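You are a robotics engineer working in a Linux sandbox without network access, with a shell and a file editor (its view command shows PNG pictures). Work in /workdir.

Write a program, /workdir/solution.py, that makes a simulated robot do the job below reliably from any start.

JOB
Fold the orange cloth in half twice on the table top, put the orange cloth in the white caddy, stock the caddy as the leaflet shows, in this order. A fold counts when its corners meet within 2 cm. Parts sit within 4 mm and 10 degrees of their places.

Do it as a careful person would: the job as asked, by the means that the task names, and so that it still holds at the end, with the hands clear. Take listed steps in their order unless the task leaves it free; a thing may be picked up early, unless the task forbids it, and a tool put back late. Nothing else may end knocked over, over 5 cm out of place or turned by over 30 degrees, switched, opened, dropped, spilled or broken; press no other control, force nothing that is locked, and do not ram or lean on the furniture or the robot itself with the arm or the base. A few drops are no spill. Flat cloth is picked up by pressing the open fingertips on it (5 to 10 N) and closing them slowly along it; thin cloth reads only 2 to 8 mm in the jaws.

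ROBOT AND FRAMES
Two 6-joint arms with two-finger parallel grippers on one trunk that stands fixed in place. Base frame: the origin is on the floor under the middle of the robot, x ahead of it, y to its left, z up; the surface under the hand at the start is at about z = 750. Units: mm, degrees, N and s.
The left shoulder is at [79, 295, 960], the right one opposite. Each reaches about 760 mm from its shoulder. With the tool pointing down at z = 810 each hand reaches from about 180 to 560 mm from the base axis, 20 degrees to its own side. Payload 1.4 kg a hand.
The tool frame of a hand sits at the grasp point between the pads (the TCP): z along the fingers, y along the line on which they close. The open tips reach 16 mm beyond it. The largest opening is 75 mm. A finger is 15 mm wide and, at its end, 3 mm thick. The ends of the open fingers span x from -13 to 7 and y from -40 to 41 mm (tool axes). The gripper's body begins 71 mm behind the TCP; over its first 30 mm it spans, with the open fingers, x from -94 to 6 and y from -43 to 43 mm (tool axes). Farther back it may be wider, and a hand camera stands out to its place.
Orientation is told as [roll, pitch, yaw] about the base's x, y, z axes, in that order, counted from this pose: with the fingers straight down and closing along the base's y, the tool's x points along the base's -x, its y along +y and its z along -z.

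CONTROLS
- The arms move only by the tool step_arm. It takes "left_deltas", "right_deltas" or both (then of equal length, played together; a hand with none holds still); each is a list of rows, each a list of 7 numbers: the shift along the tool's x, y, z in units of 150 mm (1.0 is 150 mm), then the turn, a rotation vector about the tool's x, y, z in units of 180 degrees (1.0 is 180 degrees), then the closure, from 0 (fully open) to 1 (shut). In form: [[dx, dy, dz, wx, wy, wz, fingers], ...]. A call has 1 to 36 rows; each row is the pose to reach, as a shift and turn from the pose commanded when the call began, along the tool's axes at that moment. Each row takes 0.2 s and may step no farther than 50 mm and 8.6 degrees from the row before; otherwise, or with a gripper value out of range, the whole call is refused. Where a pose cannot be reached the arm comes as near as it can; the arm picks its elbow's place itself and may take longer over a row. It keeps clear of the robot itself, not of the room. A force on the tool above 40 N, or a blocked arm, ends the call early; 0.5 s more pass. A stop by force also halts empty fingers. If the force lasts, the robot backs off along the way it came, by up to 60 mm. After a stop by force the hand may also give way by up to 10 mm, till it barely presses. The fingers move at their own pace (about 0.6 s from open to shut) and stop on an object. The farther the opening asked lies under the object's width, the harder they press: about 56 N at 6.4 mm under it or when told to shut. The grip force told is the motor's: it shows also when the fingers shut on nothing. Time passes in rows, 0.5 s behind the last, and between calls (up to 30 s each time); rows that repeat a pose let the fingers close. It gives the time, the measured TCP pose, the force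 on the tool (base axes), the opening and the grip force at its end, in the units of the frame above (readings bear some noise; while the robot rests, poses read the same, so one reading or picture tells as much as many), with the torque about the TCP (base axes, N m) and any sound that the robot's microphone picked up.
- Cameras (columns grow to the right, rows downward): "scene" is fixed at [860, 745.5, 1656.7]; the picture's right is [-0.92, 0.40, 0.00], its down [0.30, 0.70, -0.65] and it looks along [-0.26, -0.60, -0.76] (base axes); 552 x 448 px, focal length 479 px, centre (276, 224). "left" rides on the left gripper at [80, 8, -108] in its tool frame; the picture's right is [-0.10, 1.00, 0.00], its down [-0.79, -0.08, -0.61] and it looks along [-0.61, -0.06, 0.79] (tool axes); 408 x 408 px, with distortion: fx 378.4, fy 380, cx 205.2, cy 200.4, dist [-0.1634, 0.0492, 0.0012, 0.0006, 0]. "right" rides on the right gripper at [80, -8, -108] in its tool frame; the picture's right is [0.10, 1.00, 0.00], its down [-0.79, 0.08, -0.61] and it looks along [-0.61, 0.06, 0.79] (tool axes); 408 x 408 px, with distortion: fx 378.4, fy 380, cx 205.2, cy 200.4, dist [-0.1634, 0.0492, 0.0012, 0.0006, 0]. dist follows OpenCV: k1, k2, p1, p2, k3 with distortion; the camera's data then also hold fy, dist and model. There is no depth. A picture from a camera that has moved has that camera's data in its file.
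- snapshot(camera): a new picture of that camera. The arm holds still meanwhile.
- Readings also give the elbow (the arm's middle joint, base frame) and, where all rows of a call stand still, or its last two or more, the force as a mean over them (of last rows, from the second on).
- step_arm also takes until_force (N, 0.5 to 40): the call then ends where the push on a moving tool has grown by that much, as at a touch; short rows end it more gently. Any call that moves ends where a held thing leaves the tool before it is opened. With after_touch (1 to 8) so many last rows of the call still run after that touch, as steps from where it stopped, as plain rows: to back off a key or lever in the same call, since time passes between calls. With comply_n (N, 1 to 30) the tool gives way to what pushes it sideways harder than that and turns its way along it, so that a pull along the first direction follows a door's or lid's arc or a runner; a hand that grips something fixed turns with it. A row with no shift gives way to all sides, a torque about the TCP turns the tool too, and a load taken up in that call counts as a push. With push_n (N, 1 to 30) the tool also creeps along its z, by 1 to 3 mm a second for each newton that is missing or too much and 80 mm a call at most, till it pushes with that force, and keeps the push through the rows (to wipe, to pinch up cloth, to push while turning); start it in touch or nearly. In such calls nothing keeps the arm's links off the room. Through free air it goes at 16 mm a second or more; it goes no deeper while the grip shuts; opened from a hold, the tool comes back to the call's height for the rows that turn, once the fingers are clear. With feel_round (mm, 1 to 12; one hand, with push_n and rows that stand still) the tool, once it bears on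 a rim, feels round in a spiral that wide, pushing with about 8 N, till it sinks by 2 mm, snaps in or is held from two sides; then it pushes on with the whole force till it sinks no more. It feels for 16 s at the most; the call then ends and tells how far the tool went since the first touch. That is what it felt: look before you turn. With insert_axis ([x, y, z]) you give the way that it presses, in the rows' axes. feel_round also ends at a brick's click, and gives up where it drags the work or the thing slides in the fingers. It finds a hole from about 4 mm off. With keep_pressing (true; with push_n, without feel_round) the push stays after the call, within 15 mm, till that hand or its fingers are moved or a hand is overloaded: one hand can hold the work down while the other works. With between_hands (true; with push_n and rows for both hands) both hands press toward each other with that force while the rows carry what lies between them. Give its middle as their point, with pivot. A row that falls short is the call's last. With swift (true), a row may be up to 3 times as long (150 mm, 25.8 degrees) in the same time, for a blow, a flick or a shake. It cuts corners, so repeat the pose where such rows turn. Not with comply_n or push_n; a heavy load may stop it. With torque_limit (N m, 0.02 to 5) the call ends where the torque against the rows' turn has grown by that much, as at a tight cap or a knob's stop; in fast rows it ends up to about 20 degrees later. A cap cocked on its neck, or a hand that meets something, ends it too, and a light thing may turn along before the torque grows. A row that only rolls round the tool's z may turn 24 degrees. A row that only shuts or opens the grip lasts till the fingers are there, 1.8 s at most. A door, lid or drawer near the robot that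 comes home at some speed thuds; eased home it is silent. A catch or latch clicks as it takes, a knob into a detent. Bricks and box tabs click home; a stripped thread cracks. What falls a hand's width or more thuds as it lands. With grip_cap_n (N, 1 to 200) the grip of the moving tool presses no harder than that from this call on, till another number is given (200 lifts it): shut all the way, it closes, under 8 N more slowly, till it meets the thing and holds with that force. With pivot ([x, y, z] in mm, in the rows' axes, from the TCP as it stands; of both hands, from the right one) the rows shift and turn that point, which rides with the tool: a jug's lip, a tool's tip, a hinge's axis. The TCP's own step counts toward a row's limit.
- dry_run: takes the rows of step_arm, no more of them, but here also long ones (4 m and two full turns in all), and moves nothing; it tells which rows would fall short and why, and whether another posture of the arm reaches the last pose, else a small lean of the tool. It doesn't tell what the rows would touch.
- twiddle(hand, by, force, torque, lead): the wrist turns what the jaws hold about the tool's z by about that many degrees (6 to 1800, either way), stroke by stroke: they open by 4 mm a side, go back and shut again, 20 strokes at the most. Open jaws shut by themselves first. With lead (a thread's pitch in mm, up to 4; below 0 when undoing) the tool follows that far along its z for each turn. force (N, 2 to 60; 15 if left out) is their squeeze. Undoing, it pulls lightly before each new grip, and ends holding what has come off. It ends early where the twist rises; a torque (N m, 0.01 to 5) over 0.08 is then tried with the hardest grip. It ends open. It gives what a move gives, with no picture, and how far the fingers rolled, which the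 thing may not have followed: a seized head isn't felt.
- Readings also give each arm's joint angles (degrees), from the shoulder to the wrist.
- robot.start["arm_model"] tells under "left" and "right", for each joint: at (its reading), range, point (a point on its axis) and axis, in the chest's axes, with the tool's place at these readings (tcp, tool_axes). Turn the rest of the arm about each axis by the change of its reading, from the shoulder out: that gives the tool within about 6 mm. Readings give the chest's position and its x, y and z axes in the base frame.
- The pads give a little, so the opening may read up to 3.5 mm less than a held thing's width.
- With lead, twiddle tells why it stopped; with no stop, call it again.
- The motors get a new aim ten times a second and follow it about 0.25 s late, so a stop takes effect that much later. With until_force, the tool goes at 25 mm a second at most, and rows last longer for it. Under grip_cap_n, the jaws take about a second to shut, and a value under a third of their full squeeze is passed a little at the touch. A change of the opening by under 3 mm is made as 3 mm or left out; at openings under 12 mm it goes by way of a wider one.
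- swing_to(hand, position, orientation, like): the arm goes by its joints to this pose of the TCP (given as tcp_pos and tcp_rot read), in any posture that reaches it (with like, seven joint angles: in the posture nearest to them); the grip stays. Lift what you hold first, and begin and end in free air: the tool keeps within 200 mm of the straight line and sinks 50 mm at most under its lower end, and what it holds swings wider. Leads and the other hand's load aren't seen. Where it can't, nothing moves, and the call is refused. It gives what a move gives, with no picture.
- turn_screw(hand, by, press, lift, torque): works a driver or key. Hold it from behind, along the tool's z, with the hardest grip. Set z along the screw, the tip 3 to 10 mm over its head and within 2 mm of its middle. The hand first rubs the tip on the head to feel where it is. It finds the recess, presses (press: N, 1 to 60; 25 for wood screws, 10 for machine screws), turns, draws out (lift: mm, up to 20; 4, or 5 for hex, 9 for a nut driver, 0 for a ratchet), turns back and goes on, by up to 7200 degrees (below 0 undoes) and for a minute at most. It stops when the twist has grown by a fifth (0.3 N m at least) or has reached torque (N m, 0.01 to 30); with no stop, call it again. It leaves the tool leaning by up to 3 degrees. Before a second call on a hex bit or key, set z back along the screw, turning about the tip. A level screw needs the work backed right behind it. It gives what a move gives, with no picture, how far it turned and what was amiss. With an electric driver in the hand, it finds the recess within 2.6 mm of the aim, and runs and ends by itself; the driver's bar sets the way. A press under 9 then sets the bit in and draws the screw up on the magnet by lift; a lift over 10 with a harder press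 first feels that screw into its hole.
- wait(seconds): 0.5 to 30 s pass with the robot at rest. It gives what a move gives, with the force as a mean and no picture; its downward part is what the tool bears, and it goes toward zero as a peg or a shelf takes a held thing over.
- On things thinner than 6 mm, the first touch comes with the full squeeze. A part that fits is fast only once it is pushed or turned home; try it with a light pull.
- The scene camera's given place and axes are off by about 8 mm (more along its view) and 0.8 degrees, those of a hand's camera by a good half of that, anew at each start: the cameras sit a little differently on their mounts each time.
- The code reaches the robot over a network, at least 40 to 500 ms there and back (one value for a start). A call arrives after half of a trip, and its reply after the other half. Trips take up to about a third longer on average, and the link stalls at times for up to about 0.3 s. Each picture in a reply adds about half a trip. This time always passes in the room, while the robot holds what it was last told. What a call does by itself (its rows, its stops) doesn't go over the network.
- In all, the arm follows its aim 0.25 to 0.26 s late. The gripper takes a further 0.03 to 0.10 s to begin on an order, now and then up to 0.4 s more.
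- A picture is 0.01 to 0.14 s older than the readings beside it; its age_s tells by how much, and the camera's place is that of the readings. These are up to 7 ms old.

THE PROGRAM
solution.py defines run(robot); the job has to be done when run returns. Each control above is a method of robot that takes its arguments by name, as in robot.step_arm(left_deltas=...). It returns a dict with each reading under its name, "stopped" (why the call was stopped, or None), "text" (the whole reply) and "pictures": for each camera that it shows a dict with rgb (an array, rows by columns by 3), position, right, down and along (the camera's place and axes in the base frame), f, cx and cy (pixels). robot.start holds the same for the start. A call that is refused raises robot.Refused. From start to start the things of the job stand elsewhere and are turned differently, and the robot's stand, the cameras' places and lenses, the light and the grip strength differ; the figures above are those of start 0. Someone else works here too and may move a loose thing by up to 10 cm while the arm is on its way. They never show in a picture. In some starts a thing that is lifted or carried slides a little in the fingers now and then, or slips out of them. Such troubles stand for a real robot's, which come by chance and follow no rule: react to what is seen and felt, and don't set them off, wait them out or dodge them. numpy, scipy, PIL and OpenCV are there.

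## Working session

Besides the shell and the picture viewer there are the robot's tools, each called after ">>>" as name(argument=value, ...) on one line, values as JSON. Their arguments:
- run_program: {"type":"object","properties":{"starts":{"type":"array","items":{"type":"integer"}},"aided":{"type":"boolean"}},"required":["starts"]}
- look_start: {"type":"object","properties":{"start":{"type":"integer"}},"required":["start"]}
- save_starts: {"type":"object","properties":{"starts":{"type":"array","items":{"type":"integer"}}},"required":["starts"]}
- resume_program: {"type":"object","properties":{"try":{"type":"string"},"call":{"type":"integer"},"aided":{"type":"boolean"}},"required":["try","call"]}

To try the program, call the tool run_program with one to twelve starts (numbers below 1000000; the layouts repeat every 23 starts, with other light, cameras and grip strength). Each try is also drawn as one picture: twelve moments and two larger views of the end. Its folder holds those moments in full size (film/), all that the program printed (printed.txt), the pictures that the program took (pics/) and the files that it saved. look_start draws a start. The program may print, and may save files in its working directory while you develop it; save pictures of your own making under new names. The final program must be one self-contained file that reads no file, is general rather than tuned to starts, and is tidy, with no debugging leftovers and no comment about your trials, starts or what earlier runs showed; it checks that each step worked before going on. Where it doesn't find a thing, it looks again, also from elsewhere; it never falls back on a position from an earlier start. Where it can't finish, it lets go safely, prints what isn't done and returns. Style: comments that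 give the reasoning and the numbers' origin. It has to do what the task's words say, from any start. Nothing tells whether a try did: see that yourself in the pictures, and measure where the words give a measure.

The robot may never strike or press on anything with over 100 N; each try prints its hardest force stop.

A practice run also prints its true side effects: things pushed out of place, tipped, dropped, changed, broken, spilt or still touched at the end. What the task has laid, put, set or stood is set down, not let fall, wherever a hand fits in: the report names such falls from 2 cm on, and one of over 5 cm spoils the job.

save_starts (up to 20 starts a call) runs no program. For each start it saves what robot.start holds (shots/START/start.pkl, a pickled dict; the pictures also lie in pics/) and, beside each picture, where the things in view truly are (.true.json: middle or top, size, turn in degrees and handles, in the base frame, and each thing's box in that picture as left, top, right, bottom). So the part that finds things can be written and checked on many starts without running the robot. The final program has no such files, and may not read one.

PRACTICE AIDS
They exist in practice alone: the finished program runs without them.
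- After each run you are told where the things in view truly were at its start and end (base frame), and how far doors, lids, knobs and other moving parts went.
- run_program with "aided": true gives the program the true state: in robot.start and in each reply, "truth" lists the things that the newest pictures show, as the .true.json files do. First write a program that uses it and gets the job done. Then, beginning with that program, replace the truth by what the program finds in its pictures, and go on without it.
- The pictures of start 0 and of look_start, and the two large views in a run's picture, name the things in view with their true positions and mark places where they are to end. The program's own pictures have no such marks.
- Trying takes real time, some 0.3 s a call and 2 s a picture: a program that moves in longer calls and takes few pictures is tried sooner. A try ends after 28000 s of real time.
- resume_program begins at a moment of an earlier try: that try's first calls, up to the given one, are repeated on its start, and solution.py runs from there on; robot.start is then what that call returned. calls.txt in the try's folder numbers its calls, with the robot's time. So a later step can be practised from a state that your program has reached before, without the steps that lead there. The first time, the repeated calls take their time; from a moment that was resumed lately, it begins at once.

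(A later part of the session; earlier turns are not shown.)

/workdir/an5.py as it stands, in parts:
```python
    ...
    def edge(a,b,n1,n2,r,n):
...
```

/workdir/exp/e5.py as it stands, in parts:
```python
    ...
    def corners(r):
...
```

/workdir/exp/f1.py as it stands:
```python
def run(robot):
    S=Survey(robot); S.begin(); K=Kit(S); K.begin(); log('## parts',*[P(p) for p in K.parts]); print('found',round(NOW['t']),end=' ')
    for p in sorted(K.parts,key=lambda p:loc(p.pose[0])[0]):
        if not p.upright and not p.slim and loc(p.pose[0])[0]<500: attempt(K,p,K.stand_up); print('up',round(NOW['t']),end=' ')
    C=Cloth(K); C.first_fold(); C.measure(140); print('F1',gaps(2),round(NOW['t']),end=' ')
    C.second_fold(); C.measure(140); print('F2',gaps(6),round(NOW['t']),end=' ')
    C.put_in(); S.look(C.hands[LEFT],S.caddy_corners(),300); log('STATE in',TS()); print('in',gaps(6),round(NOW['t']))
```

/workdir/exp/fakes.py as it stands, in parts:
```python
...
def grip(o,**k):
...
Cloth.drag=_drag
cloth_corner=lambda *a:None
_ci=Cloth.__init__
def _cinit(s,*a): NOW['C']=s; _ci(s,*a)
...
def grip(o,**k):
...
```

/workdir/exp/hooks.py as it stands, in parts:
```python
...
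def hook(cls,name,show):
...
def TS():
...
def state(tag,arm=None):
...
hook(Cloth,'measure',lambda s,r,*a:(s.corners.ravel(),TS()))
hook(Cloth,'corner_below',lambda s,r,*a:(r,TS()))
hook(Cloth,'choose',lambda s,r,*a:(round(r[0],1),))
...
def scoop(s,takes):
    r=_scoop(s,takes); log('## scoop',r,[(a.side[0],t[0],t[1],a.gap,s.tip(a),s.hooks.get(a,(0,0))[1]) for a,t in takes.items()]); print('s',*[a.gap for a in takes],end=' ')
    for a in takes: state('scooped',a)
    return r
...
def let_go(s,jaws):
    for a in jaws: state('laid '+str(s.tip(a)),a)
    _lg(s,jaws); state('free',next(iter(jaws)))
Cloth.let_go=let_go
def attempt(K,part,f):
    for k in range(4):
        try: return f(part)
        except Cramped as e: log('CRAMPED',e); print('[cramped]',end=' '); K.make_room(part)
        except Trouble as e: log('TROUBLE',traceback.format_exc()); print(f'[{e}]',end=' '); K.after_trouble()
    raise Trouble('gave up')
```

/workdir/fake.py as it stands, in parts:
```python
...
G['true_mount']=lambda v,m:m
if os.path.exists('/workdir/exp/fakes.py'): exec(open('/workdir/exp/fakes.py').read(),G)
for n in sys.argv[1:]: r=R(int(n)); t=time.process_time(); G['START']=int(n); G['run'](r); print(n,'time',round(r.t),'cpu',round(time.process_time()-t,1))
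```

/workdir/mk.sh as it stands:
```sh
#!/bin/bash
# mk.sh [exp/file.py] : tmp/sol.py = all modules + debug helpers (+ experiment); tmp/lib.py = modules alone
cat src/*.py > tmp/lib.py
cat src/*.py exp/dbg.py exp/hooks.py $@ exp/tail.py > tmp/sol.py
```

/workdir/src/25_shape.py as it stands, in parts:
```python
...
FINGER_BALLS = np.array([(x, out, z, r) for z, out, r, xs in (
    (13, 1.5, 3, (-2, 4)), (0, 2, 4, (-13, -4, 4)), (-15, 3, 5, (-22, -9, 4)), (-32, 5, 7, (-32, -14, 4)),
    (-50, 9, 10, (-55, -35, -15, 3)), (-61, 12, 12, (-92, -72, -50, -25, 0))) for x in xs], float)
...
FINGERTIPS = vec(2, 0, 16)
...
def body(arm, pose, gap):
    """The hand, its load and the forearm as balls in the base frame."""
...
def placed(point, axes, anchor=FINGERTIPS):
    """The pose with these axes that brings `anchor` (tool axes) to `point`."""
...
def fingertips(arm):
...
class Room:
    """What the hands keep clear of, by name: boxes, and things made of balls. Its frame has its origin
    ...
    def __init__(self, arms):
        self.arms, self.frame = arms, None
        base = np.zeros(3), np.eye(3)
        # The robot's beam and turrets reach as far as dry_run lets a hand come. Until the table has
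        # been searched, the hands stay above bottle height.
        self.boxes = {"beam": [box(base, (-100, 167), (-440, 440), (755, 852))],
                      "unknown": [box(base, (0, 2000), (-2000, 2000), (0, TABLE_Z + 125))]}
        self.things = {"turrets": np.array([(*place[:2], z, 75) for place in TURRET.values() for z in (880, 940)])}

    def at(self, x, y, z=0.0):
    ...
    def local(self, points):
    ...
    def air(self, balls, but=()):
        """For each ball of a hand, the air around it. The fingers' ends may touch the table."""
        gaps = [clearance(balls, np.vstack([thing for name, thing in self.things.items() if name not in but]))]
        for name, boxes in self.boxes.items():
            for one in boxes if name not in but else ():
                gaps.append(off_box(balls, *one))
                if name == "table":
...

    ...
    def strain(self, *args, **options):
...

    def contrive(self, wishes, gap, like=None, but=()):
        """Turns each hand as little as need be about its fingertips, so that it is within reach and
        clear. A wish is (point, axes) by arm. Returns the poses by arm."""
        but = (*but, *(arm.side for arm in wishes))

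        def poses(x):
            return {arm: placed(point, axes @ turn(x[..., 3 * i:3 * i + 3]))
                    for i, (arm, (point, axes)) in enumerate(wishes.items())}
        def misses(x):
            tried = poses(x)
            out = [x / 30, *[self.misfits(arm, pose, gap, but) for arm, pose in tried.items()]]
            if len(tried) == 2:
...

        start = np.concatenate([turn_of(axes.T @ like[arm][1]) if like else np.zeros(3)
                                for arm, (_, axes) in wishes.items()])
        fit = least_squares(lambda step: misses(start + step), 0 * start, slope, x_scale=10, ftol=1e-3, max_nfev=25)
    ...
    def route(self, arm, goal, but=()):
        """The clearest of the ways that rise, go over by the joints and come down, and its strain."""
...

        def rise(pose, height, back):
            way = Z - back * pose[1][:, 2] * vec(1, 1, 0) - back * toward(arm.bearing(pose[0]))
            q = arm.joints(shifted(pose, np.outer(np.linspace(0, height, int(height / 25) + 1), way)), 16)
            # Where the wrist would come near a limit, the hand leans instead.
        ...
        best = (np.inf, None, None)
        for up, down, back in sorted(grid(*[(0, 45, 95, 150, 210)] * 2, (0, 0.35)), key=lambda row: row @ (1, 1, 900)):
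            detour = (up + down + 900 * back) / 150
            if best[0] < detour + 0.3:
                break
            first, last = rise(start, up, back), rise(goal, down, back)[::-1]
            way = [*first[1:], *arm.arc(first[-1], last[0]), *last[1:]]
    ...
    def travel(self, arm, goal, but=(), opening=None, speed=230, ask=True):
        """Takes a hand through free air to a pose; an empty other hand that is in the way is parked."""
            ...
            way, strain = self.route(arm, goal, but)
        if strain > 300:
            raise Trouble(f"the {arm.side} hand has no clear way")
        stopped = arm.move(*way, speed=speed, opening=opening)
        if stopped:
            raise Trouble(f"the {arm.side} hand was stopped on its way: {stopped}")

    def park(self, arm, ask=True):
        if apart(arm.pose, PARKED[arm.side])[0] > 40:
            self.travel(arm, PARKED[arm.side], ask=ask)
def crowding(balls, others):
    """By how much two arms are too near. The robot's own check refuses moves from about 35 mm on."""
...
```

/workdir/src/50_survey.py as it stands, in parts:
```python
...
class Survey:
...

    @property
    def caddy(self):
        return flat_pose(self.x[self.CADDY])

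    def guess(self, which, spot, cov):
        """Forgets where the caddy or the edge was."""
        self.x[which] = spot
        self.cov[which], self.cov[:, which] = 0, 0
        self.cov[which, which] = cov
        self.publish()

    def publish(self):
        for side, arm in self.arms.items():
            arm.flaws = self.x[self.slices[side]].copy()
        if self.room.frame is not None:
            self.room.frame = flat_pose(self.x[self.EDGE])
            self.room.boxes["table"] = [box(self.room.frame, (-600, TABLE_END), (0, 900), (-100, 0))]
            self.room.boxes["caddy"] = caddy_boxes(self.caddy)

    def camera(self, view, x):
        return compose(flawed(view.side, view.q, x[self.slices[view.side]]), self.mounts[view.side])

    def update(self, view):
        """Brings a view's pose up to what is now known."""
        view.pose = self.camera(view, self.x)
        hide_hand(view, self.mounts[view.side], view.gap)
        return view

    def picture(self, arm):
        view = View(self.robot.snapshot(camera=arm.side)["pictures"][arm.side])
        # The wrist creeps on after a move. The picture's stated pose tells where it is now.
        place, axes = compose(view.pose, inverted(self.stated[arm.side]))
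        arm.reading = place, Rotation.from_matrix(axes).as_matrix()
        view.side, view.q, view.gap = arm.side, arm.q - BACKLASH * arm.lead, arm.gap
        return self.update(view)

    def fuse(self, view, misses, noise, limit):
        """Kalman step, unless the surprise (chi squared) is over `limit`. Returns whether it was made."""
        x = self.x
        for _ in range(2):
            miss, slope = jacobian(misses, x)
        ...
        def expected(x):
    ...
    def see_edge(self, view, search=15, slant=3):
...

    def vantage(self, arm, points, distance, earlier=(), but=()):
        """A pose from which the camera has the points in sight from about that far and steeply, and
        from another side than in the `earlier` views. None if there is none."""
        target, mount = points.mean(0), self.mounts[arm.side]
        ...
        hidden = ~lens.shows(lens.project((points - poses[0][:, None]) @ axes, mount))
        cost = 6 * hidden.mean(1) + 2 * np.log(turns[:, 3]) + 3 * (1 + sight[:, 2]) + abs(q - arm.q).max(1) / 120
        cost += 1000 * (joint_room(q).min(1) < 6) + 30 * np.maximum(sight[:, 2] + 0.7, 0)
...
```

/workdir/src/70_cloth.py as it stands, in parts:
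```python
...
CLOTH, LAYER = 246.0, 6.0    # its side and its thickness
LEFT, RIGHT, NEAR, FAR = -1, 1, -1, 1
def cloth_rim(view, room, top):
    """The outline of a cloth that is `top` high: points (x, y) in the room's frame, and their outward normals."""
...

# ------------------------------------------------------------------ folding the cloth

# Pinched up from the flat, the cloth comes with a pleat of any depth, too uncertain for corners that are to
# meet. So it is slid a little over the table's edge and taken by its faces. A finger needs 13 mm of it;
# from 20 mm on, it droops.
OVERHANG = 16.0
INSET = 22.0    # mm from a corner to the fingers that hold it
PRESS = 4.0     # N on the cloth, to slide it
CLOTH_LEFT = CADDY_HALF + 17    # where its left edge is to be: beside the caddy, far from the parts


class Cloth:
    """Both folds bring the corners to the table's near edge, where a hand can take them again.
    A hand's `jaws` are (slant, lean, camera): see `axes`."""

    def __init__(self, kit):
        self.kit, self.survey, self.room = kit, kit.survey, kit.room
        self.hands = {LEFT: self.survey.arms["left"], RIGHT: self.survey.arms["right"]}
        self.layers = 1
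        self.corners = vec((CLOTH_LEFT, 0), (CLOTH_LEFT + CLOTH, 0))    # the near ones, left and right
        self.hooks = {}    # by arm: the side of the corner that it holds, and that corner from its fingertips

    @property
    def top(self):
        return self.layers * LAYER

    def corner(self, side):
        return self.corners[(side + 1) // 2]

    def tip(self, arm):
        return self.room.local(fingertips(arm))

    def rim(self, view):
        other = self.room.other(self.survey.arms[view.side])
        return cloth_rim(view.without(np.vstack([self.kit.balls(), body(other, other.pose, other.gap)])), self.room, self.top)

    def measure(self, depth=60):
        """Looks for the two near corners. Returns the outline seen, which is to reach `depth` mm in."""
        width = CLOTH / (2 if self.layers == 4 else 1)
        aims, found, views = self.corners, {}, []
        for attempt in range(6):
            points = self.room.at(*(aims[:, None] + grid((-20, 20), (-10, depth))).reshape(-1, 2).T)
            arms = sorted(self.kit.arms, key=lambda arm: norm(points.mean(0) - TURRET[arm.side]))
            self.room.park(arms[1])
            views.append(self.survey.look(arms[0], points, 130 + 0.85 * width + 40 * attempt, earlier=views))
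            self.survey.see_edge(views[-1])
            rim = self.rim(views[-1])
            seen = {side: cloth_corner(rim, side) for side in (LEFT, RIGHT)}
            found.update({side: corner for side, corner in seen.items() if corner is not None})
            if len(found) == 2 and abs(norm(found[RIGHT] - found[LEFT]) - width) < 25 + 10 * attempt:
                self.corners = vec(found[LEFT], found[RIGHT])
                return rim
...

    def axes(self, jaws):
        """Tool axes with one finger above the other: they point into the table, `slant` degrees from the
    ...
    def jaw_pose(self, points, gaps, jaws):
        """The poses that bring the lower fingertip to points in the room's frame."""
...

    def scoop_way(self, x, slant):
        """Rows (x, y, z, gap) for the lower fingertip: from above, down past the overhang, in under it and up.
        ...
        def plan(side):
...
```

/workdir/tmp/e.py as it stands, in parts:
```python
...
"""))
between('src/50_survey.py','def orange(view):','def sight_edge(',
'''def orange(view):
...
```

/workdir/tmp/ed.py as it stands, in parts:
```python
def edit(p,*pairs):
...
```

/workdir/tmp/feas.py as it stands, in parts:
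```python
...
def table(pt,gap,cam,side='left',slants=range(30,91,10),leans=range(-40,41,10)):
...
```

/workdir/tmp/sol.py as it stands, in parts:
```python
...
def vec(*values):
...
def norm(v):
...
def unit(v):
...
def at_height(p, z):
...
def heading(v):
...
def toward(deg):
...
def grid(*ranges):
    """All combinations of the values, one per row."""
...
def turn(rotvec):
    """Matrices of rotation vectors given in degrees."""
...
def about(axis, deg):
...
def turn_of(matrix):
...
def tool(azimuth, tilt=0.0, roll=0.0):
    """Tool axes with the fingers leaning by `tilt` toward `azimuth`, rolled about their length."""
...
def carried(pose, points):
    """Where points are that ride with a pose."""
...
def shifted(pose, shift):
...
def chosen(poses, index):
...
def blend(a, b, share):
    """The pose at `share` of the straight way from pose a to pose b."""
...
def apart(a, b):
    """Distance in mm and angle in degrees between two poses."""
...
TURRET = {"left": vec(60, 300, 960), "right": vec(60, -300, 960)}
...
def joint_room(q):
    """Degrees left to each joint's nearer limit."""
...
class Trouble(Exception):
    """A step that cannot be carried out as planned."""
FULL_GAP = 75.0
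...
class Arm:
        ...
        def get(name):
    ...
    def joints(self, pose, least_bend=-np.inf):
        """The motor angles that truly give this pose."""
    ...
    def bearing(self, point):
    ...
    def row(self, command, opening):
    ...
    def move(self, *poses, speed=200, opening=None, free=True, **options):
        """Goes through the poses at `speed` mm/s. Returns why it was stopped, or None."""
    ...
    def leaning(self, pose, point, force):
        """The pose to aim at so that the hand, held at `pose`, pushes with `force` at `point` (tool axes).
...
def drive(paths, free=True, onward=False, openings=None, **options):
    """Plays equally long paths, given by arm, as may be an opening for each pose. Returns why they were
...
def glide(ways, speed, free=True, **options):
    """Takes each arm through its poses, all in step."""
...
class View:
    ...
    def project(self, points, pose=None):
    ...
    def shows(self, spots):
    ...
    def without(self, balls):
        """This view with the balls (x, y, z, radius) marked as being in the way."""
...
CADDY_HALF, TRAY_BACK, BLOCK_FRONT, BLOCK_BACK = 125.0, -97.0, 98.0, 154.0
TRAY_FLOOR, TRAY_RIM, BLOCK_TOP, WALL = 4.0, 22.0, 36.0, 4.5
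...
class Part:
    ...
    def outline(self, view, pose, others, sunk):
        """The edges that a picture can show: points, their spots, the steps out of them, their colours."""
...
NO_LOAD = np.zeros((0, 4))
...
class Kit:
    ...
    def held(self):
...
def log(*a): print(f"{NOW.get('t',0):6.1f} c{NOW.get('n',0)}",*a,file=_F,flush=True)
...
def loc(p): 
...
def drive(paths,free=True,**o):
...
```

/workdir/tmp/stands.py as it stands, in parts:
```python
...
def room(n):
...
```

```bash
cd /workdir; grep -n "contrive" src/*.py exp/hooks.py; cp src/70_cloth.py old/70_cloth_v1.py; cd tmp; cat > e1.py <<'E'
from ed import *
edit('src/25_shape.py',
('''        self.arms, self.frame = arms, None
''','''        self.arms, self.frame = arms, None
        self.berth = 0    # mm that are kept from the things over and above the margins
'''),
('''for name, thing in self.things.items() if name not in but]))]''','''for name, thing in self.things.items() if name not in but])) - self.berth]'''),
('''        """Turns each hand as little as need be about its fingertips, so that it is within reach and
        clear. A wish is (point, axes) by arm. Returns the poses by arm."""''',
'''        """Turns each hand as little as need be about its fingertips, so that it is within reach and clear;
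        most readily about the table's edge, which does not twist the cloth. A wish is (point, axes) by arm.
        Returns the poses by arm."""'''),
('''            return {arm: placed(point, axes @ turn(x[..., 3 * i:3 * i + 3]))''','''            return {arm: placed(point, turn(x[..., 3 * i:3 * i + 3] @ self.frame[1].T) @ axes)'''),
('''            out = [x / 30, *[''','''            out = [x / np.tile((40, 15, 15), len(wishes)), *['''),
('''turn_of(axes.T @ like[arm][1]) if like else np.zeros(3)
                                for arm, (_, axes) in wishes.items()])''','''turn_of(like[arm][1] @ axes.T) @ self.frame[1] for arm, (_, axes) in wishes.items()])'''),
('''def contrive(self, wishes, gap, like=None, but=()):''','''def contrive(self, wishes, gap, like):'''),
('''        but = (*but, *(arm.side for arm in wishes))
''','''        but = [arm.side for arm in wishes]
'''),
('''        def rise(pose, height, back):
            way = Z - back * pose[1][:, 2] * vec(1, 1, 0) - back * toward(arm.bearing(pose[0]))
''','''        def rise(pose, height, back, aside):
            way = Z - back * pose[1][:, 2] * vec(1, 1, 0) - back * toward(arm.bearing(pose[0]))
            way += aside * toward(heading(pose[0] - self.other(arm).pose[0]))
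'''),
('''        for up, down, back in sorted(grid(*[(0, 45, 95, 150, 210)] * 2, (0, 0.35)), key=lambda row: row @ (1, 1, 900)):
            detour = (up + down + 900 * back) / 150
''','''        asides = (0,) if self.other(arm).side in but else (0, 0.9)
        weights = vec(1, 1, 900, 200) / 150
        for up, down, back, aside in sorted(grid(*[(0, 45, 95, 150, 210)] * 2, (0, 0.35), asides), key=weights.dot):
            detour = weights @ (up, down, back, aside)
'''),
('''rise(start, up, back), rise(goal, down, back)[::-1]''','''rise(start, up, back, aside), rise(goal, down, back, aside)[::-1]'''),
('''        if strain > 300:
            raise Trouble(f"the {arm.side} hand has no clear way")
        stopped = arm.move(*way, speed=speed, opening=opening)
        if stopped:
''','''        if strain > 300:
            raise Trouble(f"the {arm.side} hand has no clear way")
        stopped = arm.move(*way, speed=speed, opening=opening)
        if stopped == "out of reach":    # the robot finds the arms too near to each other
            self.step_aside(arm)
            stopped = arm.move(*self.route(arm, goal, but)[0], speed=speed)
        if stopped:
'''),
('''    def park(self, arm, ask=True):''','''    def step_aside(self, arm):
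        """Moves a hand by 60 mm to where it has the most room."""
        poses = placed(arm.pose[0] + 60 * unit(grid((-1, 0, 1), (-1, 0, 1), (0.3, 1))), arm.pose[1], np.zeros(3))
        arm.move(chosen(poses, self.strain(arm, poses, arm.gap, margin=25).argmin()), speed=100)

    def park(self, arm, ask=True):'''))
edit('src/50_survey.py',
('''def vantage(self, arm, points, distance, earlier=(), but=()):
        """A pose from which the camera has the points in sight from about that far and steeply, and
        from another side''','''def vantage(self, arm, points, distance, earlier=(), but=(), slope=-Z):
        """A pose from which the camera has the points in sight from about that far and along `slope`, and
        from another side'''),
('''3 * (1 + sight[:, 2]) +''','''3 * (1 - sight @ slope) +'''))
between('src/70_cloth.py','''class Cloth:''','''    def axes(self, jaws):''','''class Cloth:
    """Both folds bring the corners to the table's near edge, where a hand can take them again.
    A hand's `jaws` are (slant, lean, camera): see `axes`."""

    def __init__(self, kit):
        self.kit, self.survey, self.room = kit, kit.survey, kit.room
        self.hands = {LEFT: self.survey.arms["left"], RIGHT: self.survey.arms["right"]}
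        self.layers = 1
        self.open_side = None    # where all four corners lie after the second fold
        self.corners = vec((CLOTH_LEFT, 0), (CLOTH_LEFT + CLOTH, 0))    # the near ones, left and right
        self.outline = None    # as last measured
        self.hooks = {}    # by arm: the held corner from the fingertips, as the cloth lay when it was taken

    @property
    def top(self):
        return self.layers * LAYER

    def corner(self, side):
        return self.corners[(side + 1) // 2]

    def grip_spot(self, side):
        """Where the near edge is taken. Four layers hang straight only if held near the middle."""
        return self.corner(side) + unit(self.corner(-side) - self.corner(side)) * (45 if self.layers == 4 else INSET)

    def tip(self, arm):
        return self.room.local(fingertips(arm))

    def past(self, view):
        """A view without the parts and the other hand."""
        other = self.room.other(self.survey.arms[view.side])
        return view.without(np.vstack([self.kit.balls(), body(other, other.pose, other.gap)]))

    def rim(self, view):
        return cloth_rim(self.past(view), self.room, self.top)

    def near_corners(self, rim):
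        """By side, those that an outline shows. The second crease is a wide loop and makes no corner."""
        sides = (LEFT, RIGHT) if self.layers < 4 else (self.open_side,)
        seen = {side: corner for side in sides if (corner := cloth_corner(rim, side)) is not None}
        if self.layers == 4 and seen:
            seen[-self.open_side] = along_rim(rim, seen[self.open_side], -self.open_side * CLOTH / 2, 80)
        return {side: corner for side, corner in seen.items() if corner is not None}

    def measure(self, depth=60):
        """Looks for the near corners and the outline up to `depth` mm in. It looks from before the edge,
        where the lowest layer, whose height is known, makes the outline."""
        width = CLOTH / (2 if self.layers == 4 else 1)
        aims, found, views = self.corners, {}, []
        for attempt in range(6):
            points = self.room.at(*(aims[:, None] + grid((-20, 20), (-10, depth))).reshape(-1, 2).T)
            arms = sorted(self.kit.arms, key=lambda arm: norm(points.mean(0) - TURRET[arm.side]))
            self.room.park(arms[1])
            views.append(self.survey.look(arms[0], points, 130 + 0.85 * width + 40 * attempt, earlier=views,
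                                          slope=unit(self.room.frame[1] @ (0, 0.1 * self.layers, -1))))
            self.survey.see_edge(views[-1])
            rim = self.rim(views[-1])
            found.update(self.near_corners(rim))
            if len(found) == 2 and abs(norm(found[RIGHT] - found[LEFT]) - width) < 25 + 10 * attempt:
                self.corners, self.outline = vec(found[LEFT], found[RIGHT]), rim[0]
                return
            # Look again where the cloth was seen, or farther along.
            aims = vec(*np.percentile(rim[0], (3, 97), axis=0)) if len(rim[0]) else aims + (150 * (-1) ** attempt, 50)
            aims[:, 1] = aims[:, 1].min()
        raise Trouble("the cloth's corners were not found")

    def has_moved(self, arm):
        """Whether a new picture misses the outline where it was."""
        view = self.past(self.survey.picture(arm))
        view.clear = cv2.erode(view.clear, np.ones((15, 15)), borderValue=0)
        old = self.outline[view.shows(view.project(self.room.at(*self.outline.T)))][::3]
        new = np.vstack([self.rim(self.survey.update(view))[0], (0, 0)])
        return len(old) > 10 and np.median(norm(old[:, None] - new).min(1)) > 8 + self.top / 2

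    def choose(self, options):
        """For one arm or both: of many ways, those that suit best together. An arm's ways are given as their
        costs and their stages, each stage as (poses by way and moment, gap). Returns the total cost and the
        ways' numbers by arm."""
        best, balls, costs = {}, [], []
        for arm, (cost, *stages) in options.items():
            rooms = np.concatenate([joint_room(arm.joints(poses)) for poses, _ in stages], 1)
            cost = cost + (np.maximum(20 - rooms, 0) ** 2).sum(-1).mean(-1) / 200 + (np.maximum(6 - rooms, 0) ** 2).sum((1, 2))
            tried = np.argsort(cost)[:120]
            for poses, gap in stages:
                cost[tried] += self.room.strain(arm, chosen(poses, tried), gap, (self.room.other(arm).side,)).sum(1) / 3
            best[arm] = tried[np.argsort(cost[tried])[:25]]
            balls.append(np.hstack([body(arm, chosen(poses, best[arm]), gap)[..., len(FINGER_BALLS):, :] for poses, gap in stages]))
            costs.append(cost[best[arm]])
        total = costs[0]
        if len(options) == 2:
            total = costs[0][:, None] + costs[1] + [(crowding(one, balls[1]) ** 2).sum((1, 2)) / 3 for one in balls[0]]
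        return total.min(), {arm: best[arm][i] for arm, i in zip(best, np.unravel_index(total.argmin(), total.shape))}

    def approach(self, poses, openings):
        if len(poses) == 1:
            self.room.park(self.room.other(next(iter(poses))))
        for number, arm in enumerate(sorted(poses, key=lambda arm: apart(arm.pose, poses[arm])[0])):
            self.room.travel(arm, poses[arm], opening=openings[arm], ask=number == 0)

    def drag(self, starts, ends):
        """Presses shut fingertips on the cloth at one or two places, and slides these to their ends."""
        turns = grid(range(-60, 61, 30), range(-10, 31, 10), range(-105, 106, 15))

        def option(arm, i):
            points = self.room.at(*vec(starts[i], starts[i], ends[i]).T, self.top + vec(35, -4, -4))
            axes = tool(arm.bearing(points[1]) + turns[:, 0], turns[:, 1], turns[:, 2])
            return (turns[:, 1] / 25) ** 2 + (turns[:, 0] / 100) ** 2, (placed(points, axes[:, None]), 0)

        teams = [self.kit.arms] if len(starts) == 2 else [[arm] for arm in self.kit.arms]
        teams = [{arm: option(arm, i) for i, arm in enumerate(team)} for team in teams]
        (_, numbers), team = min(((self.choose(team), team) for team in teams), key=lambda pair: pair[0][0])
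        hovers, presses = [{arm: chosen(team[arm][1][0], (numbers[arm], moment)) for arm in team} for moment in (0, 1)]
        self.approach(hovers, dict.fromkeys(team, 0))
        if any(self.has_moved(arm) for arm in team):
            return
        glide({arm: [shifted(pose, 12 * Z), pose, arm.leaning(pose, FINGERTIPS, -PRESS * Z)]
               for arm, pose in presses.items()}, 45, free=False)
        shifts = {arm: self.room.at(*end) - self.room.at(*start) for arm, start, end in zip(team, starts, ends)}
        goals = {arm: fingertips(arm) + shift for arm, shift in shifts.items()}
        # The soft arm lags by 10 to 20 mm. It is led on bit by bit, as too much overhang cannot be undone.
        glide({arm: [arm.leaning(placed(goals[arm], presses[arm][1]), FINGERTIPS, PRESS * (0.2 * unit(shift) - Z))]
               for arm, shift in shifts.items()}, 45, free=False)
        inward = self.room.frame[1][:, 1]
        for _ in range(6):
            rests = {arm: at_height(goals[arm] - fingertips(arm), 0) for arm in team}
            if max(abs(rest @ inward) for rest in rests.values()) < 1.6:
                break
            glide({arm: [shifted(arm.pose, 0.7 * rest + np.clip(rest @ inward, -1.5, 1.5) * inward)]
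                   for arm, rest in rests.items()}, 30, free=False, onward=True)
        glide({arm: [arm.leaning(arm.pose, FINGERTIPS, -PRESS * Z)] for arm in team}, 60, free=False)
        glide({arm: [shifted(arm.pose, 10 * Z), shifted(arm.pose, 60 * Z)] for arm in team}, 70)

    def bring(self, sides):
        """Slides the cloth until it overhangs the edge, most exactly where these sides are to be taken."""
        for attempt in range(7):
            self.measure()
            along, width = unit(self.corners[1] - self.corners[0]), norm(self.corners[1] - self.corners[0])
            if self.layers == 4:    # one hand is all that fits
                shares, goals = vec(0.5), self.corners - (0, self.grip_spot(*sides)[1] + OVERHANG)
            else:
                shares, goals = vec(0.17, 0.83), np.c_[CLOTH_LEFT + vec(0, width), -OVERHANG * np.ones(2)]
            off, slacks = abs(goals - self.corners), np.where(np.isin((LEFT, RIGHT), sides), 3, 7)
            if (off[:, 1] < slacks + 0.5 * attempt).all() and off[:, 0].mean() < 15 + 5 * attempt:
                return
            starts, ends = [corners[0] + np.outer(shares, corners[1] - corners[0]) for corners in (self.corners, goals)]
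            inward = np.maximum(16 - np.minimum(starts, ends)[:, 1:], 25)    # the fingers stay over the table
            self.drag(starts + inward * (-along[1], along[0]), ends + inward * (0, 1))
        raise Trouble("the cloth could not be slid to the table's edge")

''')
edit('src/70_cloth.py',('''

# ------------------------------------------------------------------ folding the cloth
''','''

def along_rim(rim, corner, distance, reach):
    """The point on the line of an outline's near edge at `distance` to the right of a corner, or None. The
    line is fitted to what lies within `reach` of that corner."""
    offsets = rim[0][rim[1][:, 1] < -0.8] - corner
    offsets = offsets[(abs(offsets[:, 1]) < 0.35 * abs(offsets[:, 0]) + 3) & (norm(offsets) < reach)]
    if len(offsets) < 20 or np.ptp(offsets[:, 0]) < 40:
        return None
    way = cv2.fitLine(offsets.astype(np.float32), cv2.DIST_HUBER, 0.7, 0.01, 0.001)[:2, 0]
    return corner + distance * way * np.sign(way[0])


# ------------------------------------------------------------------ folding the cloth
'''))
s=open('/workdir/src/70_cloth.py').read()
i=s.index('    def scoop_way(')
s=s[:i]+'''    @property
    def headroom(self):
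        """How high the upper finger stays: the creases are loops, and raise the layers near them."""
        return 1.25 * self.top + 7

    def scoop_way(self, side, slant):
        """Rows (x, y, z, gap) for the lower fingertip: from above, down past the overhang, in under it, up, and
        only then to the table's edge. The upper one stays off the cloth to the last, or it would rake more in."""
        rise = np.sin(np.radians(slant))[..., None]
        low = -np.minimum(22, FULL_GAP * rise - self.headroom + 2)
        ys = vec(-OVERHANG - 16, -OVERHANG - 16, -OVERHANG - 16, -11, -9, -8, -2)
        zs = np.where(np.isin(np.arange(7), (2, 3)), low, vec(60, 15, 0, 0, -8, 3, 5))
        gaps = np.clip((self.headroom - np.where(np.arange(7) < 2, low, zs)) / rise, 12, FULL_GAP)
        return np.stack(np.broadcast_arrays(self.grip_spot(side)[0], ys, zs, gaps), -1)

    def scooping(self, side, cameras=(LEFT, RIGHT)):
        """All jaws worth trying for a scoop at this side, how ill they suit it, and its stage for `choose`."""
        jaws = grid(range(25, 56, 5), range(-40, 41, 10), cameras)
        jaws = jaws[FULL_GAP * np.sin(np.radians(jaws[:, 0])) > self.headroom + 10]
        way = self.scoop_way(side, jaws[:, 0])[:, [0, 2, 3, 6]]
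        costs = ((jaws[:, 0] - 38 - self.top / 2) / 15) ** 2 + (jaws[:, 1] / 40) ** 4
        return jaws, costs, (self.jaw_pose(way[..., :3], way[..., 3], jaws[:, None]), 55)

    def carrying(self, points, slants, jaws):
        """The stage for `choose` in which shut jaws are at these points and slants."""
        jaws = np.stack(np.broadcast_arrays(slants, jaws[:, 1:2], jaws[:, 2:]), -1)
        return self.jaw_pose(points, 0, jaws), 8

    def trace(self, ways, jaws, speed, free=True):
        """Takes each lower fingertip through its rows (x, y, z, gap), the fingers in step with the arm."""
        spans = np.max([np.maximum(norm(np.diff(way[:, :3], axis=0)), abs(np.diff(way[:, 3])) / 3) for way in ways.values()], 0)
        marks = np.r_[0, np.cumsum(np.ceil(spans / (0.2 * speed)))]
        where = np.r_[1:marks[-1] + 1, marks[-1]]
        paths, openings = {}, {}
        for arm, way in ways.items():
            rows = np.stack([np.interp(where, marks, column) for column in way.T], 1)
            paths[arm] = list(zip(*self.jaw_pose(rows[:, :3], rows[:, 3], jaws[arm])))
            openings[arm] = np.interp(where - 1, marks, way[:, 3])    # the arm follows a row later than they do
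        return drive(paths, free, openings=openings)

    def scoop(self, takes):
        """Takes the near edge by its faces; `takes` gives (side, jaws) by arm. Returns whether all are held."""
        jaws = {arm: one for arm, (_, one) in takes.items()}

        def ways():
            return {arm: self.scoop_way(side, one[0]) for arm, (side, one) in takes.items()}

        self.approach({arm: self.jaw_pose(way[0, :3], way[0, 3], jaws[arm]) for arm, way in ways().items()},
                      {arm: way[0, 3] for arm, way in ways().items()})
        for arm, (side, _) in takes.items():
            view, before = self.survey.picture(arm), self.grip_spot(side)
            self.survey.see_edge(view, 8, 1)
            seen = self.near_corners(self.rim(view))
            if side not in seen and self.has_moved(arm):
                return False
            for one in seen if self.layers == 4 else {side} & set(seen):
                self.corner(one)[:] = seen[one]
            if (abs(self.grip_spot(side) - (before[0], -OVERHANG)) > (25, 8)).any():
                return False
        stopped = (self.trace({arm: way[:3] for arm, way in ways().items()}, jaws, 80)
                   or self.trace({arm: way[2:] for arm, way in ways().items()}, jaws, 35))
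        if not stopped:
            self.trace({arm: np.vstack([way[-1], way[-1] * (1, 1, 1, 0) + (0, 0, 2, 0)]) for arm, way in ways().items()},
                       jaws, 30, free=False)
            grip({arm: [0, 0] for arm in takes}, grip_cap_n=200)
        # Squeezed, a layer reads 2 to 3 mm. Much more is a turned corner or the table.
        if not stopped and all(0.3 < arm.gap / self.top < 0.5 + 2 / self.top for arm in takes):
            for arm, (side, _) in takes.items():
                self.hooks[arm] = vec(self.corner(side)[0], self.grip_spot(side)[1]) - self.tip(arm)[:2]
                arm.load = vec((*FINGERTIPS, 3))
            return True
        self.trace({arm: np.vstack([np.r_[self.tip(arm), arm.gap], way[-1:0:-1]]) for arm, way in ways().items()}, jaws, 50)
        return False

    def carry(self, wishes, speed):
        """Takes the holding hands' fingertips through (point, axes) by arm, leaning them where they must."""
        like, ways = {arm: arm.pose for arm in self.hooks}, {arm: [] for arm in self.hooks}
        last = {arm: (fingertips(arm), arm.pose[1]) for arm in self.hooks}
        for wish in wishes:
            wish = {arm: (self.room.at(*point), axes) for arm, (point, axes) in wish.items()}
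            steps = int(max(apart(last[arm], wish[arm])[0] for arm in wish) / 45) + 1
            for step in range(1, steps + 1):
                like = self.room.contrive({arm: blend(last[arm], wish[arm], step / steps) for arm in wish}, 4, like)
                for arm, pose in like.items():
                    ways[arm].append(pose)
            last = wish
        stopped = glide(ways, speed)
        if stopped or min(arm.gap for arm in ways) < 1:
            raise Trouble(f"the cloth could not be carried: {stopped or 'it slipped out'}")

    def rim_below(self, arm, camera):
        """The outline of what lies under a hand that holds the cloth, which hides all beyond its lower finger."""
        view = self.survey.picture(arm)
        self.survey.see_edge(view, 8, 1)
        a, b = view.project(carried(arm.pose, vec((0, 16 * camera, 200), (0, 16 * camera, -20))))
        beside = (np.dstack(np.meshgrid(*map(np.arange, view.size))) - a) @ vec(b[1] - a[1], a[0] - b[0]) * camera > 0
        view.clear = view.clear * beside
        return self.rim(view)

    def let_go(self, jaws):
        """Draws the lower fingers out from under the laid edge; wide open, the upper ones stay off it."""
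        rows = vec((0, 0, 0, 0), (0, -4, 2, 20), (0, -16, 3, 48), (0, -38, 5, 48), (0, -52, 50, 48))
        ways = {arm: np.r_[self.tip(arm), arm.gap] + rows for arm in self.hooks}
        for arm in self.hooks:
            arm.load = NO_LOAD
        self.hooks = {}
        self.trace(ways, jaws, 45, free=False)

    def lay(self, takes, targets, looks):
        """Lays the held corners on the lying ones and lets go. `takes` gives by arm the side of its lying
        corner and its jaws, `targets` where those are expected. They are sought from the `looks`, each
        (toward the middle, inward, up, slant) from where the fingers are to let go."""
        def above(middle, inward, up, slant=None):
            return {arm: (np.r_[targets[side] + (-side * (abs(self.hooks[arm][0]) + middle), inward - self.hooks[arm][1]), self.top + up],
                          self.axes((slant or jaws[0], *jaws[1:]))) for arm, (side, jaws) in takes.items()}

        seen = {}
        for look in looks:
            self.carry([above(*look)], 70)
            rims = {side: self.rim_below(arm, jaws[2]) for arm, (side, jaws) in takes.items()}
            for side, rim in rims.items():
                corner = cloth_corner(rim, side)
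                if corner is not None and norm(corner - targets[side]) < 55:
                    seen[side] = corner
            if len(seen) == 1 < len(takes):    # the other one lies along the edge
                (side, corner), = seen.items()
                corner = along_rim([*map(np.vstack, zip(*rims.values()))], corner, -side * (CLOTH - 5), CLOTH)
                seen.update({} if corner is None else {-side: corner})
            if len(seen) == len(takes):
                break
        targets.update(seen)
        self.carry([above(0, 4, 22), above(0, 2, 6)], 45)
        self.let_go({arm: jaws for arm, (_, jaws) in takes.items()})
        self.layers *= 2
        for side, place in targets.items():
            self.corner(side)[:] = place

    def first_fold(self):
        """The far corners are out of the hands' reach. So the cloth is lifted by its near ones and trailed
        onto the table, its far corners ending at the edge; then the held ones are brought back onto them."""
        # Rows (y, z, slant). Hung clear of the table, the cloth comes up over the edge taut and straight.
        # With the hands 85 mm high it trails 175 mm behind them.
        way = vec((-12, 45, 27), (-45, 235, 27), (-45, 110, 27), (30, 100, 27), (100, 93, 27), (178, 85, 27),
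                  (120, 95, 27), (60, 68, 20), (22, 15, 27))
        for _ in range(4):
            self.bring((LEFT, RIGHT))
            options, choices = {}, {}
            for side, arm in self.hands.items():
                jaws, costs, scoop = self.scooping(side)
                points = np.c_[np.full(len(way), self.grip_spot(side)[0]), way[:, :2]]
                choices[arm], options[arm] = jaws, (costs, scoop, self.carrying(points[2:], way[2:, 2], jaws))
            numbers = self.choose(options)[1]
            if self.scoop({arm: (side, choices[arm][numbers[arm]]) for side, arm in self.hands.items()}):
                break
        else:
            raise Trouble("the cloth's corners could not be taken")
        takes = {arm: (side, np.r_[27, choices[arm][numbers[arm], 1:]]) for side, arm in self.hands.items()}
        xs = {arm: self.tip(arm)[0] - side for side, arm in self.hands.items()}
        for rows, speed in ((way[:1], 60), (way[1:3], 110), (way[3:7], 85)):
            self.carry([{arm: ((xs[arm], y, z), self.axes(jaws)) for arm, (_, jaws) in takes.items()} for y, z, _ in rows], speed)
        self.lay(takes, {side: vec(self.corner(side)[0], 0) for side in self.hands},
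                 [(0, 42, 62, 9), (0, 18, 50, 9), (0, 68, 70, 9)])

    def rolling(self, side):
        """Plans to turn the end at this side over onto the other. Returns the cost, the side, the arm, the jaws
        that take the end and those that lay it. Two layers are stiff: laid with a steep hand, they spring back."""
        jaws, costs, (scoops, gap) = self.scooping(side, (-side,))    # the camera passes under the hand
        number, slants = grid(range(len(jaws)), range(30, FLAT + 1, 5)).astype(int).T
        skew = heading(self.corners[1] - self.corners[0])
        laying = np.c_[slants, -jaws[number, 1] - 2 * skew, -jaws[number, 2]]
        costs = costs[number] + (jaws[number, 1] / 30) ** 2 + (FLAT - slants) / 10
        points = np.r_[self.grip_spot(-side), self.top] + vec((0, 22, 5), (0, -20, 5), (0, 30, 45))
        stages = (chosen(scoops, number), gap), self.carrying(points, np.c_[slants, slants, 0 * slants + 28], laying)
        cost, numbers = min((self.choose({arm: (costs, *stages)}) for arm in self.kit.arms), key=lambda pair: pair[0])
        (arm, best), = numbers.items()
        return cost, side, arm, jaws[number[best]], laying[best]

    def second_fold(self):
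        """One hand takes an end by its two corners and turns it over onto the other end."""
        side = min(map(self.rolling, (LEFT, RIGHT)), key=lambda plan: plan[0])[1]
        for _ in range(4):
            self.bring((side,))
            _, _, arm, jaws, laying = self.rolling(side)
            if self.scoop({arm: (side, jaws)}):
                break
        else:
            raise Trouble("the folded cloth's end could not be taken")
        # The fingers go round the crease, a little within the length of the end that they hold.
        shares = np.linspace(0, 1, 9)[1:-1]
        start, end = self.tip(arm), np.r_[self.grip_spot(-side) - (0, self.hooks[arm][1]), 40]
        points = start + np.outer(0.5 - 0.5 * np.cos(np.pi * shares), end - start) + np.outer(np.sin(np.pi * shares), 75 * Z)
        between = jaws + shares[:, None] * (laying - jaws) * (0, 1, 0)
        between[:, 0] += (75 - jaws[0]) * np.sin(np.pi * shares)
        self.carry([{arm: wish} for wish in zip(points, self.axes(between) @ about(Z, -side * 180 * shares))], 75)
        self.lay({arm: (-side, laying)}, {-side: self.corner(-side).copy()}, [(10, 10, 45, 28), (10, 30, 50, 15)])
        self.corner(side)[:] = self.corner(-side) + (side * CLOTH / 2, 0)
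        self.open_side = -side

    def put_in(self):
        """Takes the folded cloth by its near edge and lays it in the caddy's tray."""
        side = self.open_side
        # It is laid 10 mm short of the block, which leaves the finger room to come out; in the tray's
        # middle if a hand reaches that. Rows (x, y, z, slant) from there: it is trailed back into place.
        places = self.room.local(carried(self.survey.caddy, grid(vec(0, 20, 40) + 16 * side, [BLOCK_FRONT - 118], [TRAY_FLOOR + 12])))
        way = vec((0, 45, 122, 45), (0, 45, 80, 45), (0, 28, 38, 45), (0, 0, 0, 45), (0, -42, 2, 45))
        for _ in range(4):
            self.bring((side,))
            jaws, costs, (scoops, gap) = self.scooping(side)
            number, place = grid(range(len(jaws)), range(len(places))).astype(int).T
            stages = (chosen(scoops, number), gap), self.carrying(places[place, None] + way[2:, :3], way[2:, 3], jaws[number])
            (arm, best), = min((self.choose({arm: (costs[number] + 0.3 * place, *stages)}) for arm in self.kit.arms),
                               key=lambda pair: pair[0])[1].items()
            jaws, place = jaws[number[best]], places[place[best]]
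            if self.scoop({arm: (side, jaws)}):
                break
        else:
            raise Trouble("the folded cloth could not be taken")
        x, laying = self.tip(arm)[0], np.r_[way[-1, 3], jaws[1:]]
        self.carry([{arm: (point, self.axes(jaws))} for point in ((x, 0, 35), (x, 10, 135))], 70)
        for rows, speed in ((way[:1], 110), (way[1:-1], 55)):
            self.carry([{arm: (place + row[:3], self.axes(laying))} for row in rows], speed)
        self.let_go({arm: laying})
'''
s=s.replace('''CLOTH_LEFT = CADDY''','''FLAT = 70       # degrees: the most that a hand slants to lay the second fold
CLOTH_LEFT = CADDY''')
open('/workdir/src/70_cloth.py','w').write(s)
edit('exp/hooks.py',("hook(Cloth,'corner_below',lambda s,r,*a:(r,TS()))","hook(Cloth,'rim_below',lambda s,r,*a:(len(r[0]),TS()))\nhook(Cloth,'has_moved',lambda s,r,*a:(r,))\nhook(Cloth,'rolling',lambda s,r,*a:(round(r[0],1),r[1],r[2].side,r[3],r[4]))\nhook(Cloth,'lay',lambda s,r,*a:(a[1],))"),
("s.hooks.get(a,(0,0))[1])","s.hooks.get(a))"),
("for a in takes: state('scooped',a)","state('scooped',next(iter(takes)))"),
("    for a in jaws: state('laid '+str(s.tip(a)),a)\n","    state('laid '+str([(s.tip(a),s.hooks[a],jaws[a]) for a in jaws]).replace('array',''),next(iter(jaws)))\n"),
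("def attempt(","""_con=Room.contrive
def contrive(s,w,*a):
    r=_con(s,w,*a); d={a.side[0]:(loc(w[a][0]).round(),(turn_of(r[a][1]@w[a][1].T)@s.frame[1]).round(),round(float(s.strain(a,r[a],4,('left','right'))),1)) for a in w}
    d={k:v for k,v in d.items() if abs(v[1]).max()>4 or v[2]>1}
    if d: log('  contrive',str(d).replace('array',''))
    return r
Room.contrive=contrive
def attempt("""))
edit('exp/fakes.py',("cloth_corner=lambda *a:None","cloth_corner=lambda *a:None\nCloth.has_moved=lambda *a:False"))
edit('exp/f1.py',("C=Cloth(K);","C=Cloth(K); S.room.berth=8;"))
E
python e1.py; cd ..; ./mk.sh exp/f1.py; for k in 0 1 3 5 6 13 16; do python fake.py $k | tail -1; grep -E "rolling|## choose|## scoop|contrive|Error" tmp/fk/log.txt | cut -c1-200 | sed 's/array//g' > tmp/fk/l$k.txt; done; cat tmp/fk/l0.txt
```

```text
src/25_shape.py:104:    def contrive(self, wishes, gap, like=None, but=()):
src/70_cloth.py:255:            like = self.room.contrive({arm: (self.room.at(*point), axes) for arm, (point, axes) in wish.items()}, 4, like)
0 time 187 cpu 3.6
1 time 177 cpu 4.0
3 time 184 cpu 4.3
5 time 227 cpu 5.1
6 time 207 cpu 4.1
13 time 90 cpu 2.2
16 time 224 cpu 11.1
  16.0 c8 ## choose 0.2 0.1s
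  35.7 c17 ## choose 2.7 0.4s
  53.4 c26 ## scoop True [('l', -1, ([40.,  0.,  1.]), 3.0, ([164.3,  -2.2,   9.6]), ([-22.3, -13.8])), ('r', 1, ([ 40., -40.,   1.]), 3.0, ([367. ,  -1.5,   4.6]), ([ 20
  64.2 c30   contrive {'r': (([367.,  56.,  68.]), ([12., -2., -3.]), 0.0)}
  69.2 c36   contrive {'r': (([367.,  58.,  68.]), ([-5., -4.,  2.]), 0.3)}
  71.7 c39   contrive {'r': (([366.,  52.,  55.]), ([ 8.,  0., -2.]), 0.0)}
  87.4 c46 ## choose 3.0 0.1s
  87.4 c46 ## choose 74412.7 0.1s
  87.4 c46 ## rolling 3.0 -1 left [ 45. -10.   1.] [45. 10. -1.] 0.2s
  87.4 c46 ## choose 0.2 0.1s
  87.4 c46 ## choose 79576.6 0.1s
  87.4 c46 ## rolling 0.2 1 left [40.  0. -1.] [70. -0.  1.] 0.2s
  88.8 c48 ## choose 0.2 0.1s
 115.4 c58 ## choose 0.2 0.1s
 115.4 c58 ## choose 81664.9 0.1s
 115.4 c58 ## rolling 0.2 1 left [40.  0. -1.] [70. -0.  1.] 0.2s
 130.4 c64 ## scoop True [('l', 1, ([40.,  0., -1.]), 6.0, ([366. ,  -7.2,   3.3]), ([21.5, -8.8]))]
 130.7 c65   contrive {'l': (([336.,  -7.,  62.]), ([-7., -0., -0.]), 0.0)}
 159.3 c79 ## choose 0.4 0.1s
 159.3 c79 ## choose 39851.3 0.1s
 169.7 c85 ## scoop True [('l', -1, ([ 50., -20.,   1.]), 12.0, ([190.5,  -5.1,   4.9]), ([-48.5, -10.9]))]
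 173.1 c87   contrive {'l': (([-16., 195., 138.]), ([5., 1., 0.]), 0.0)}
```

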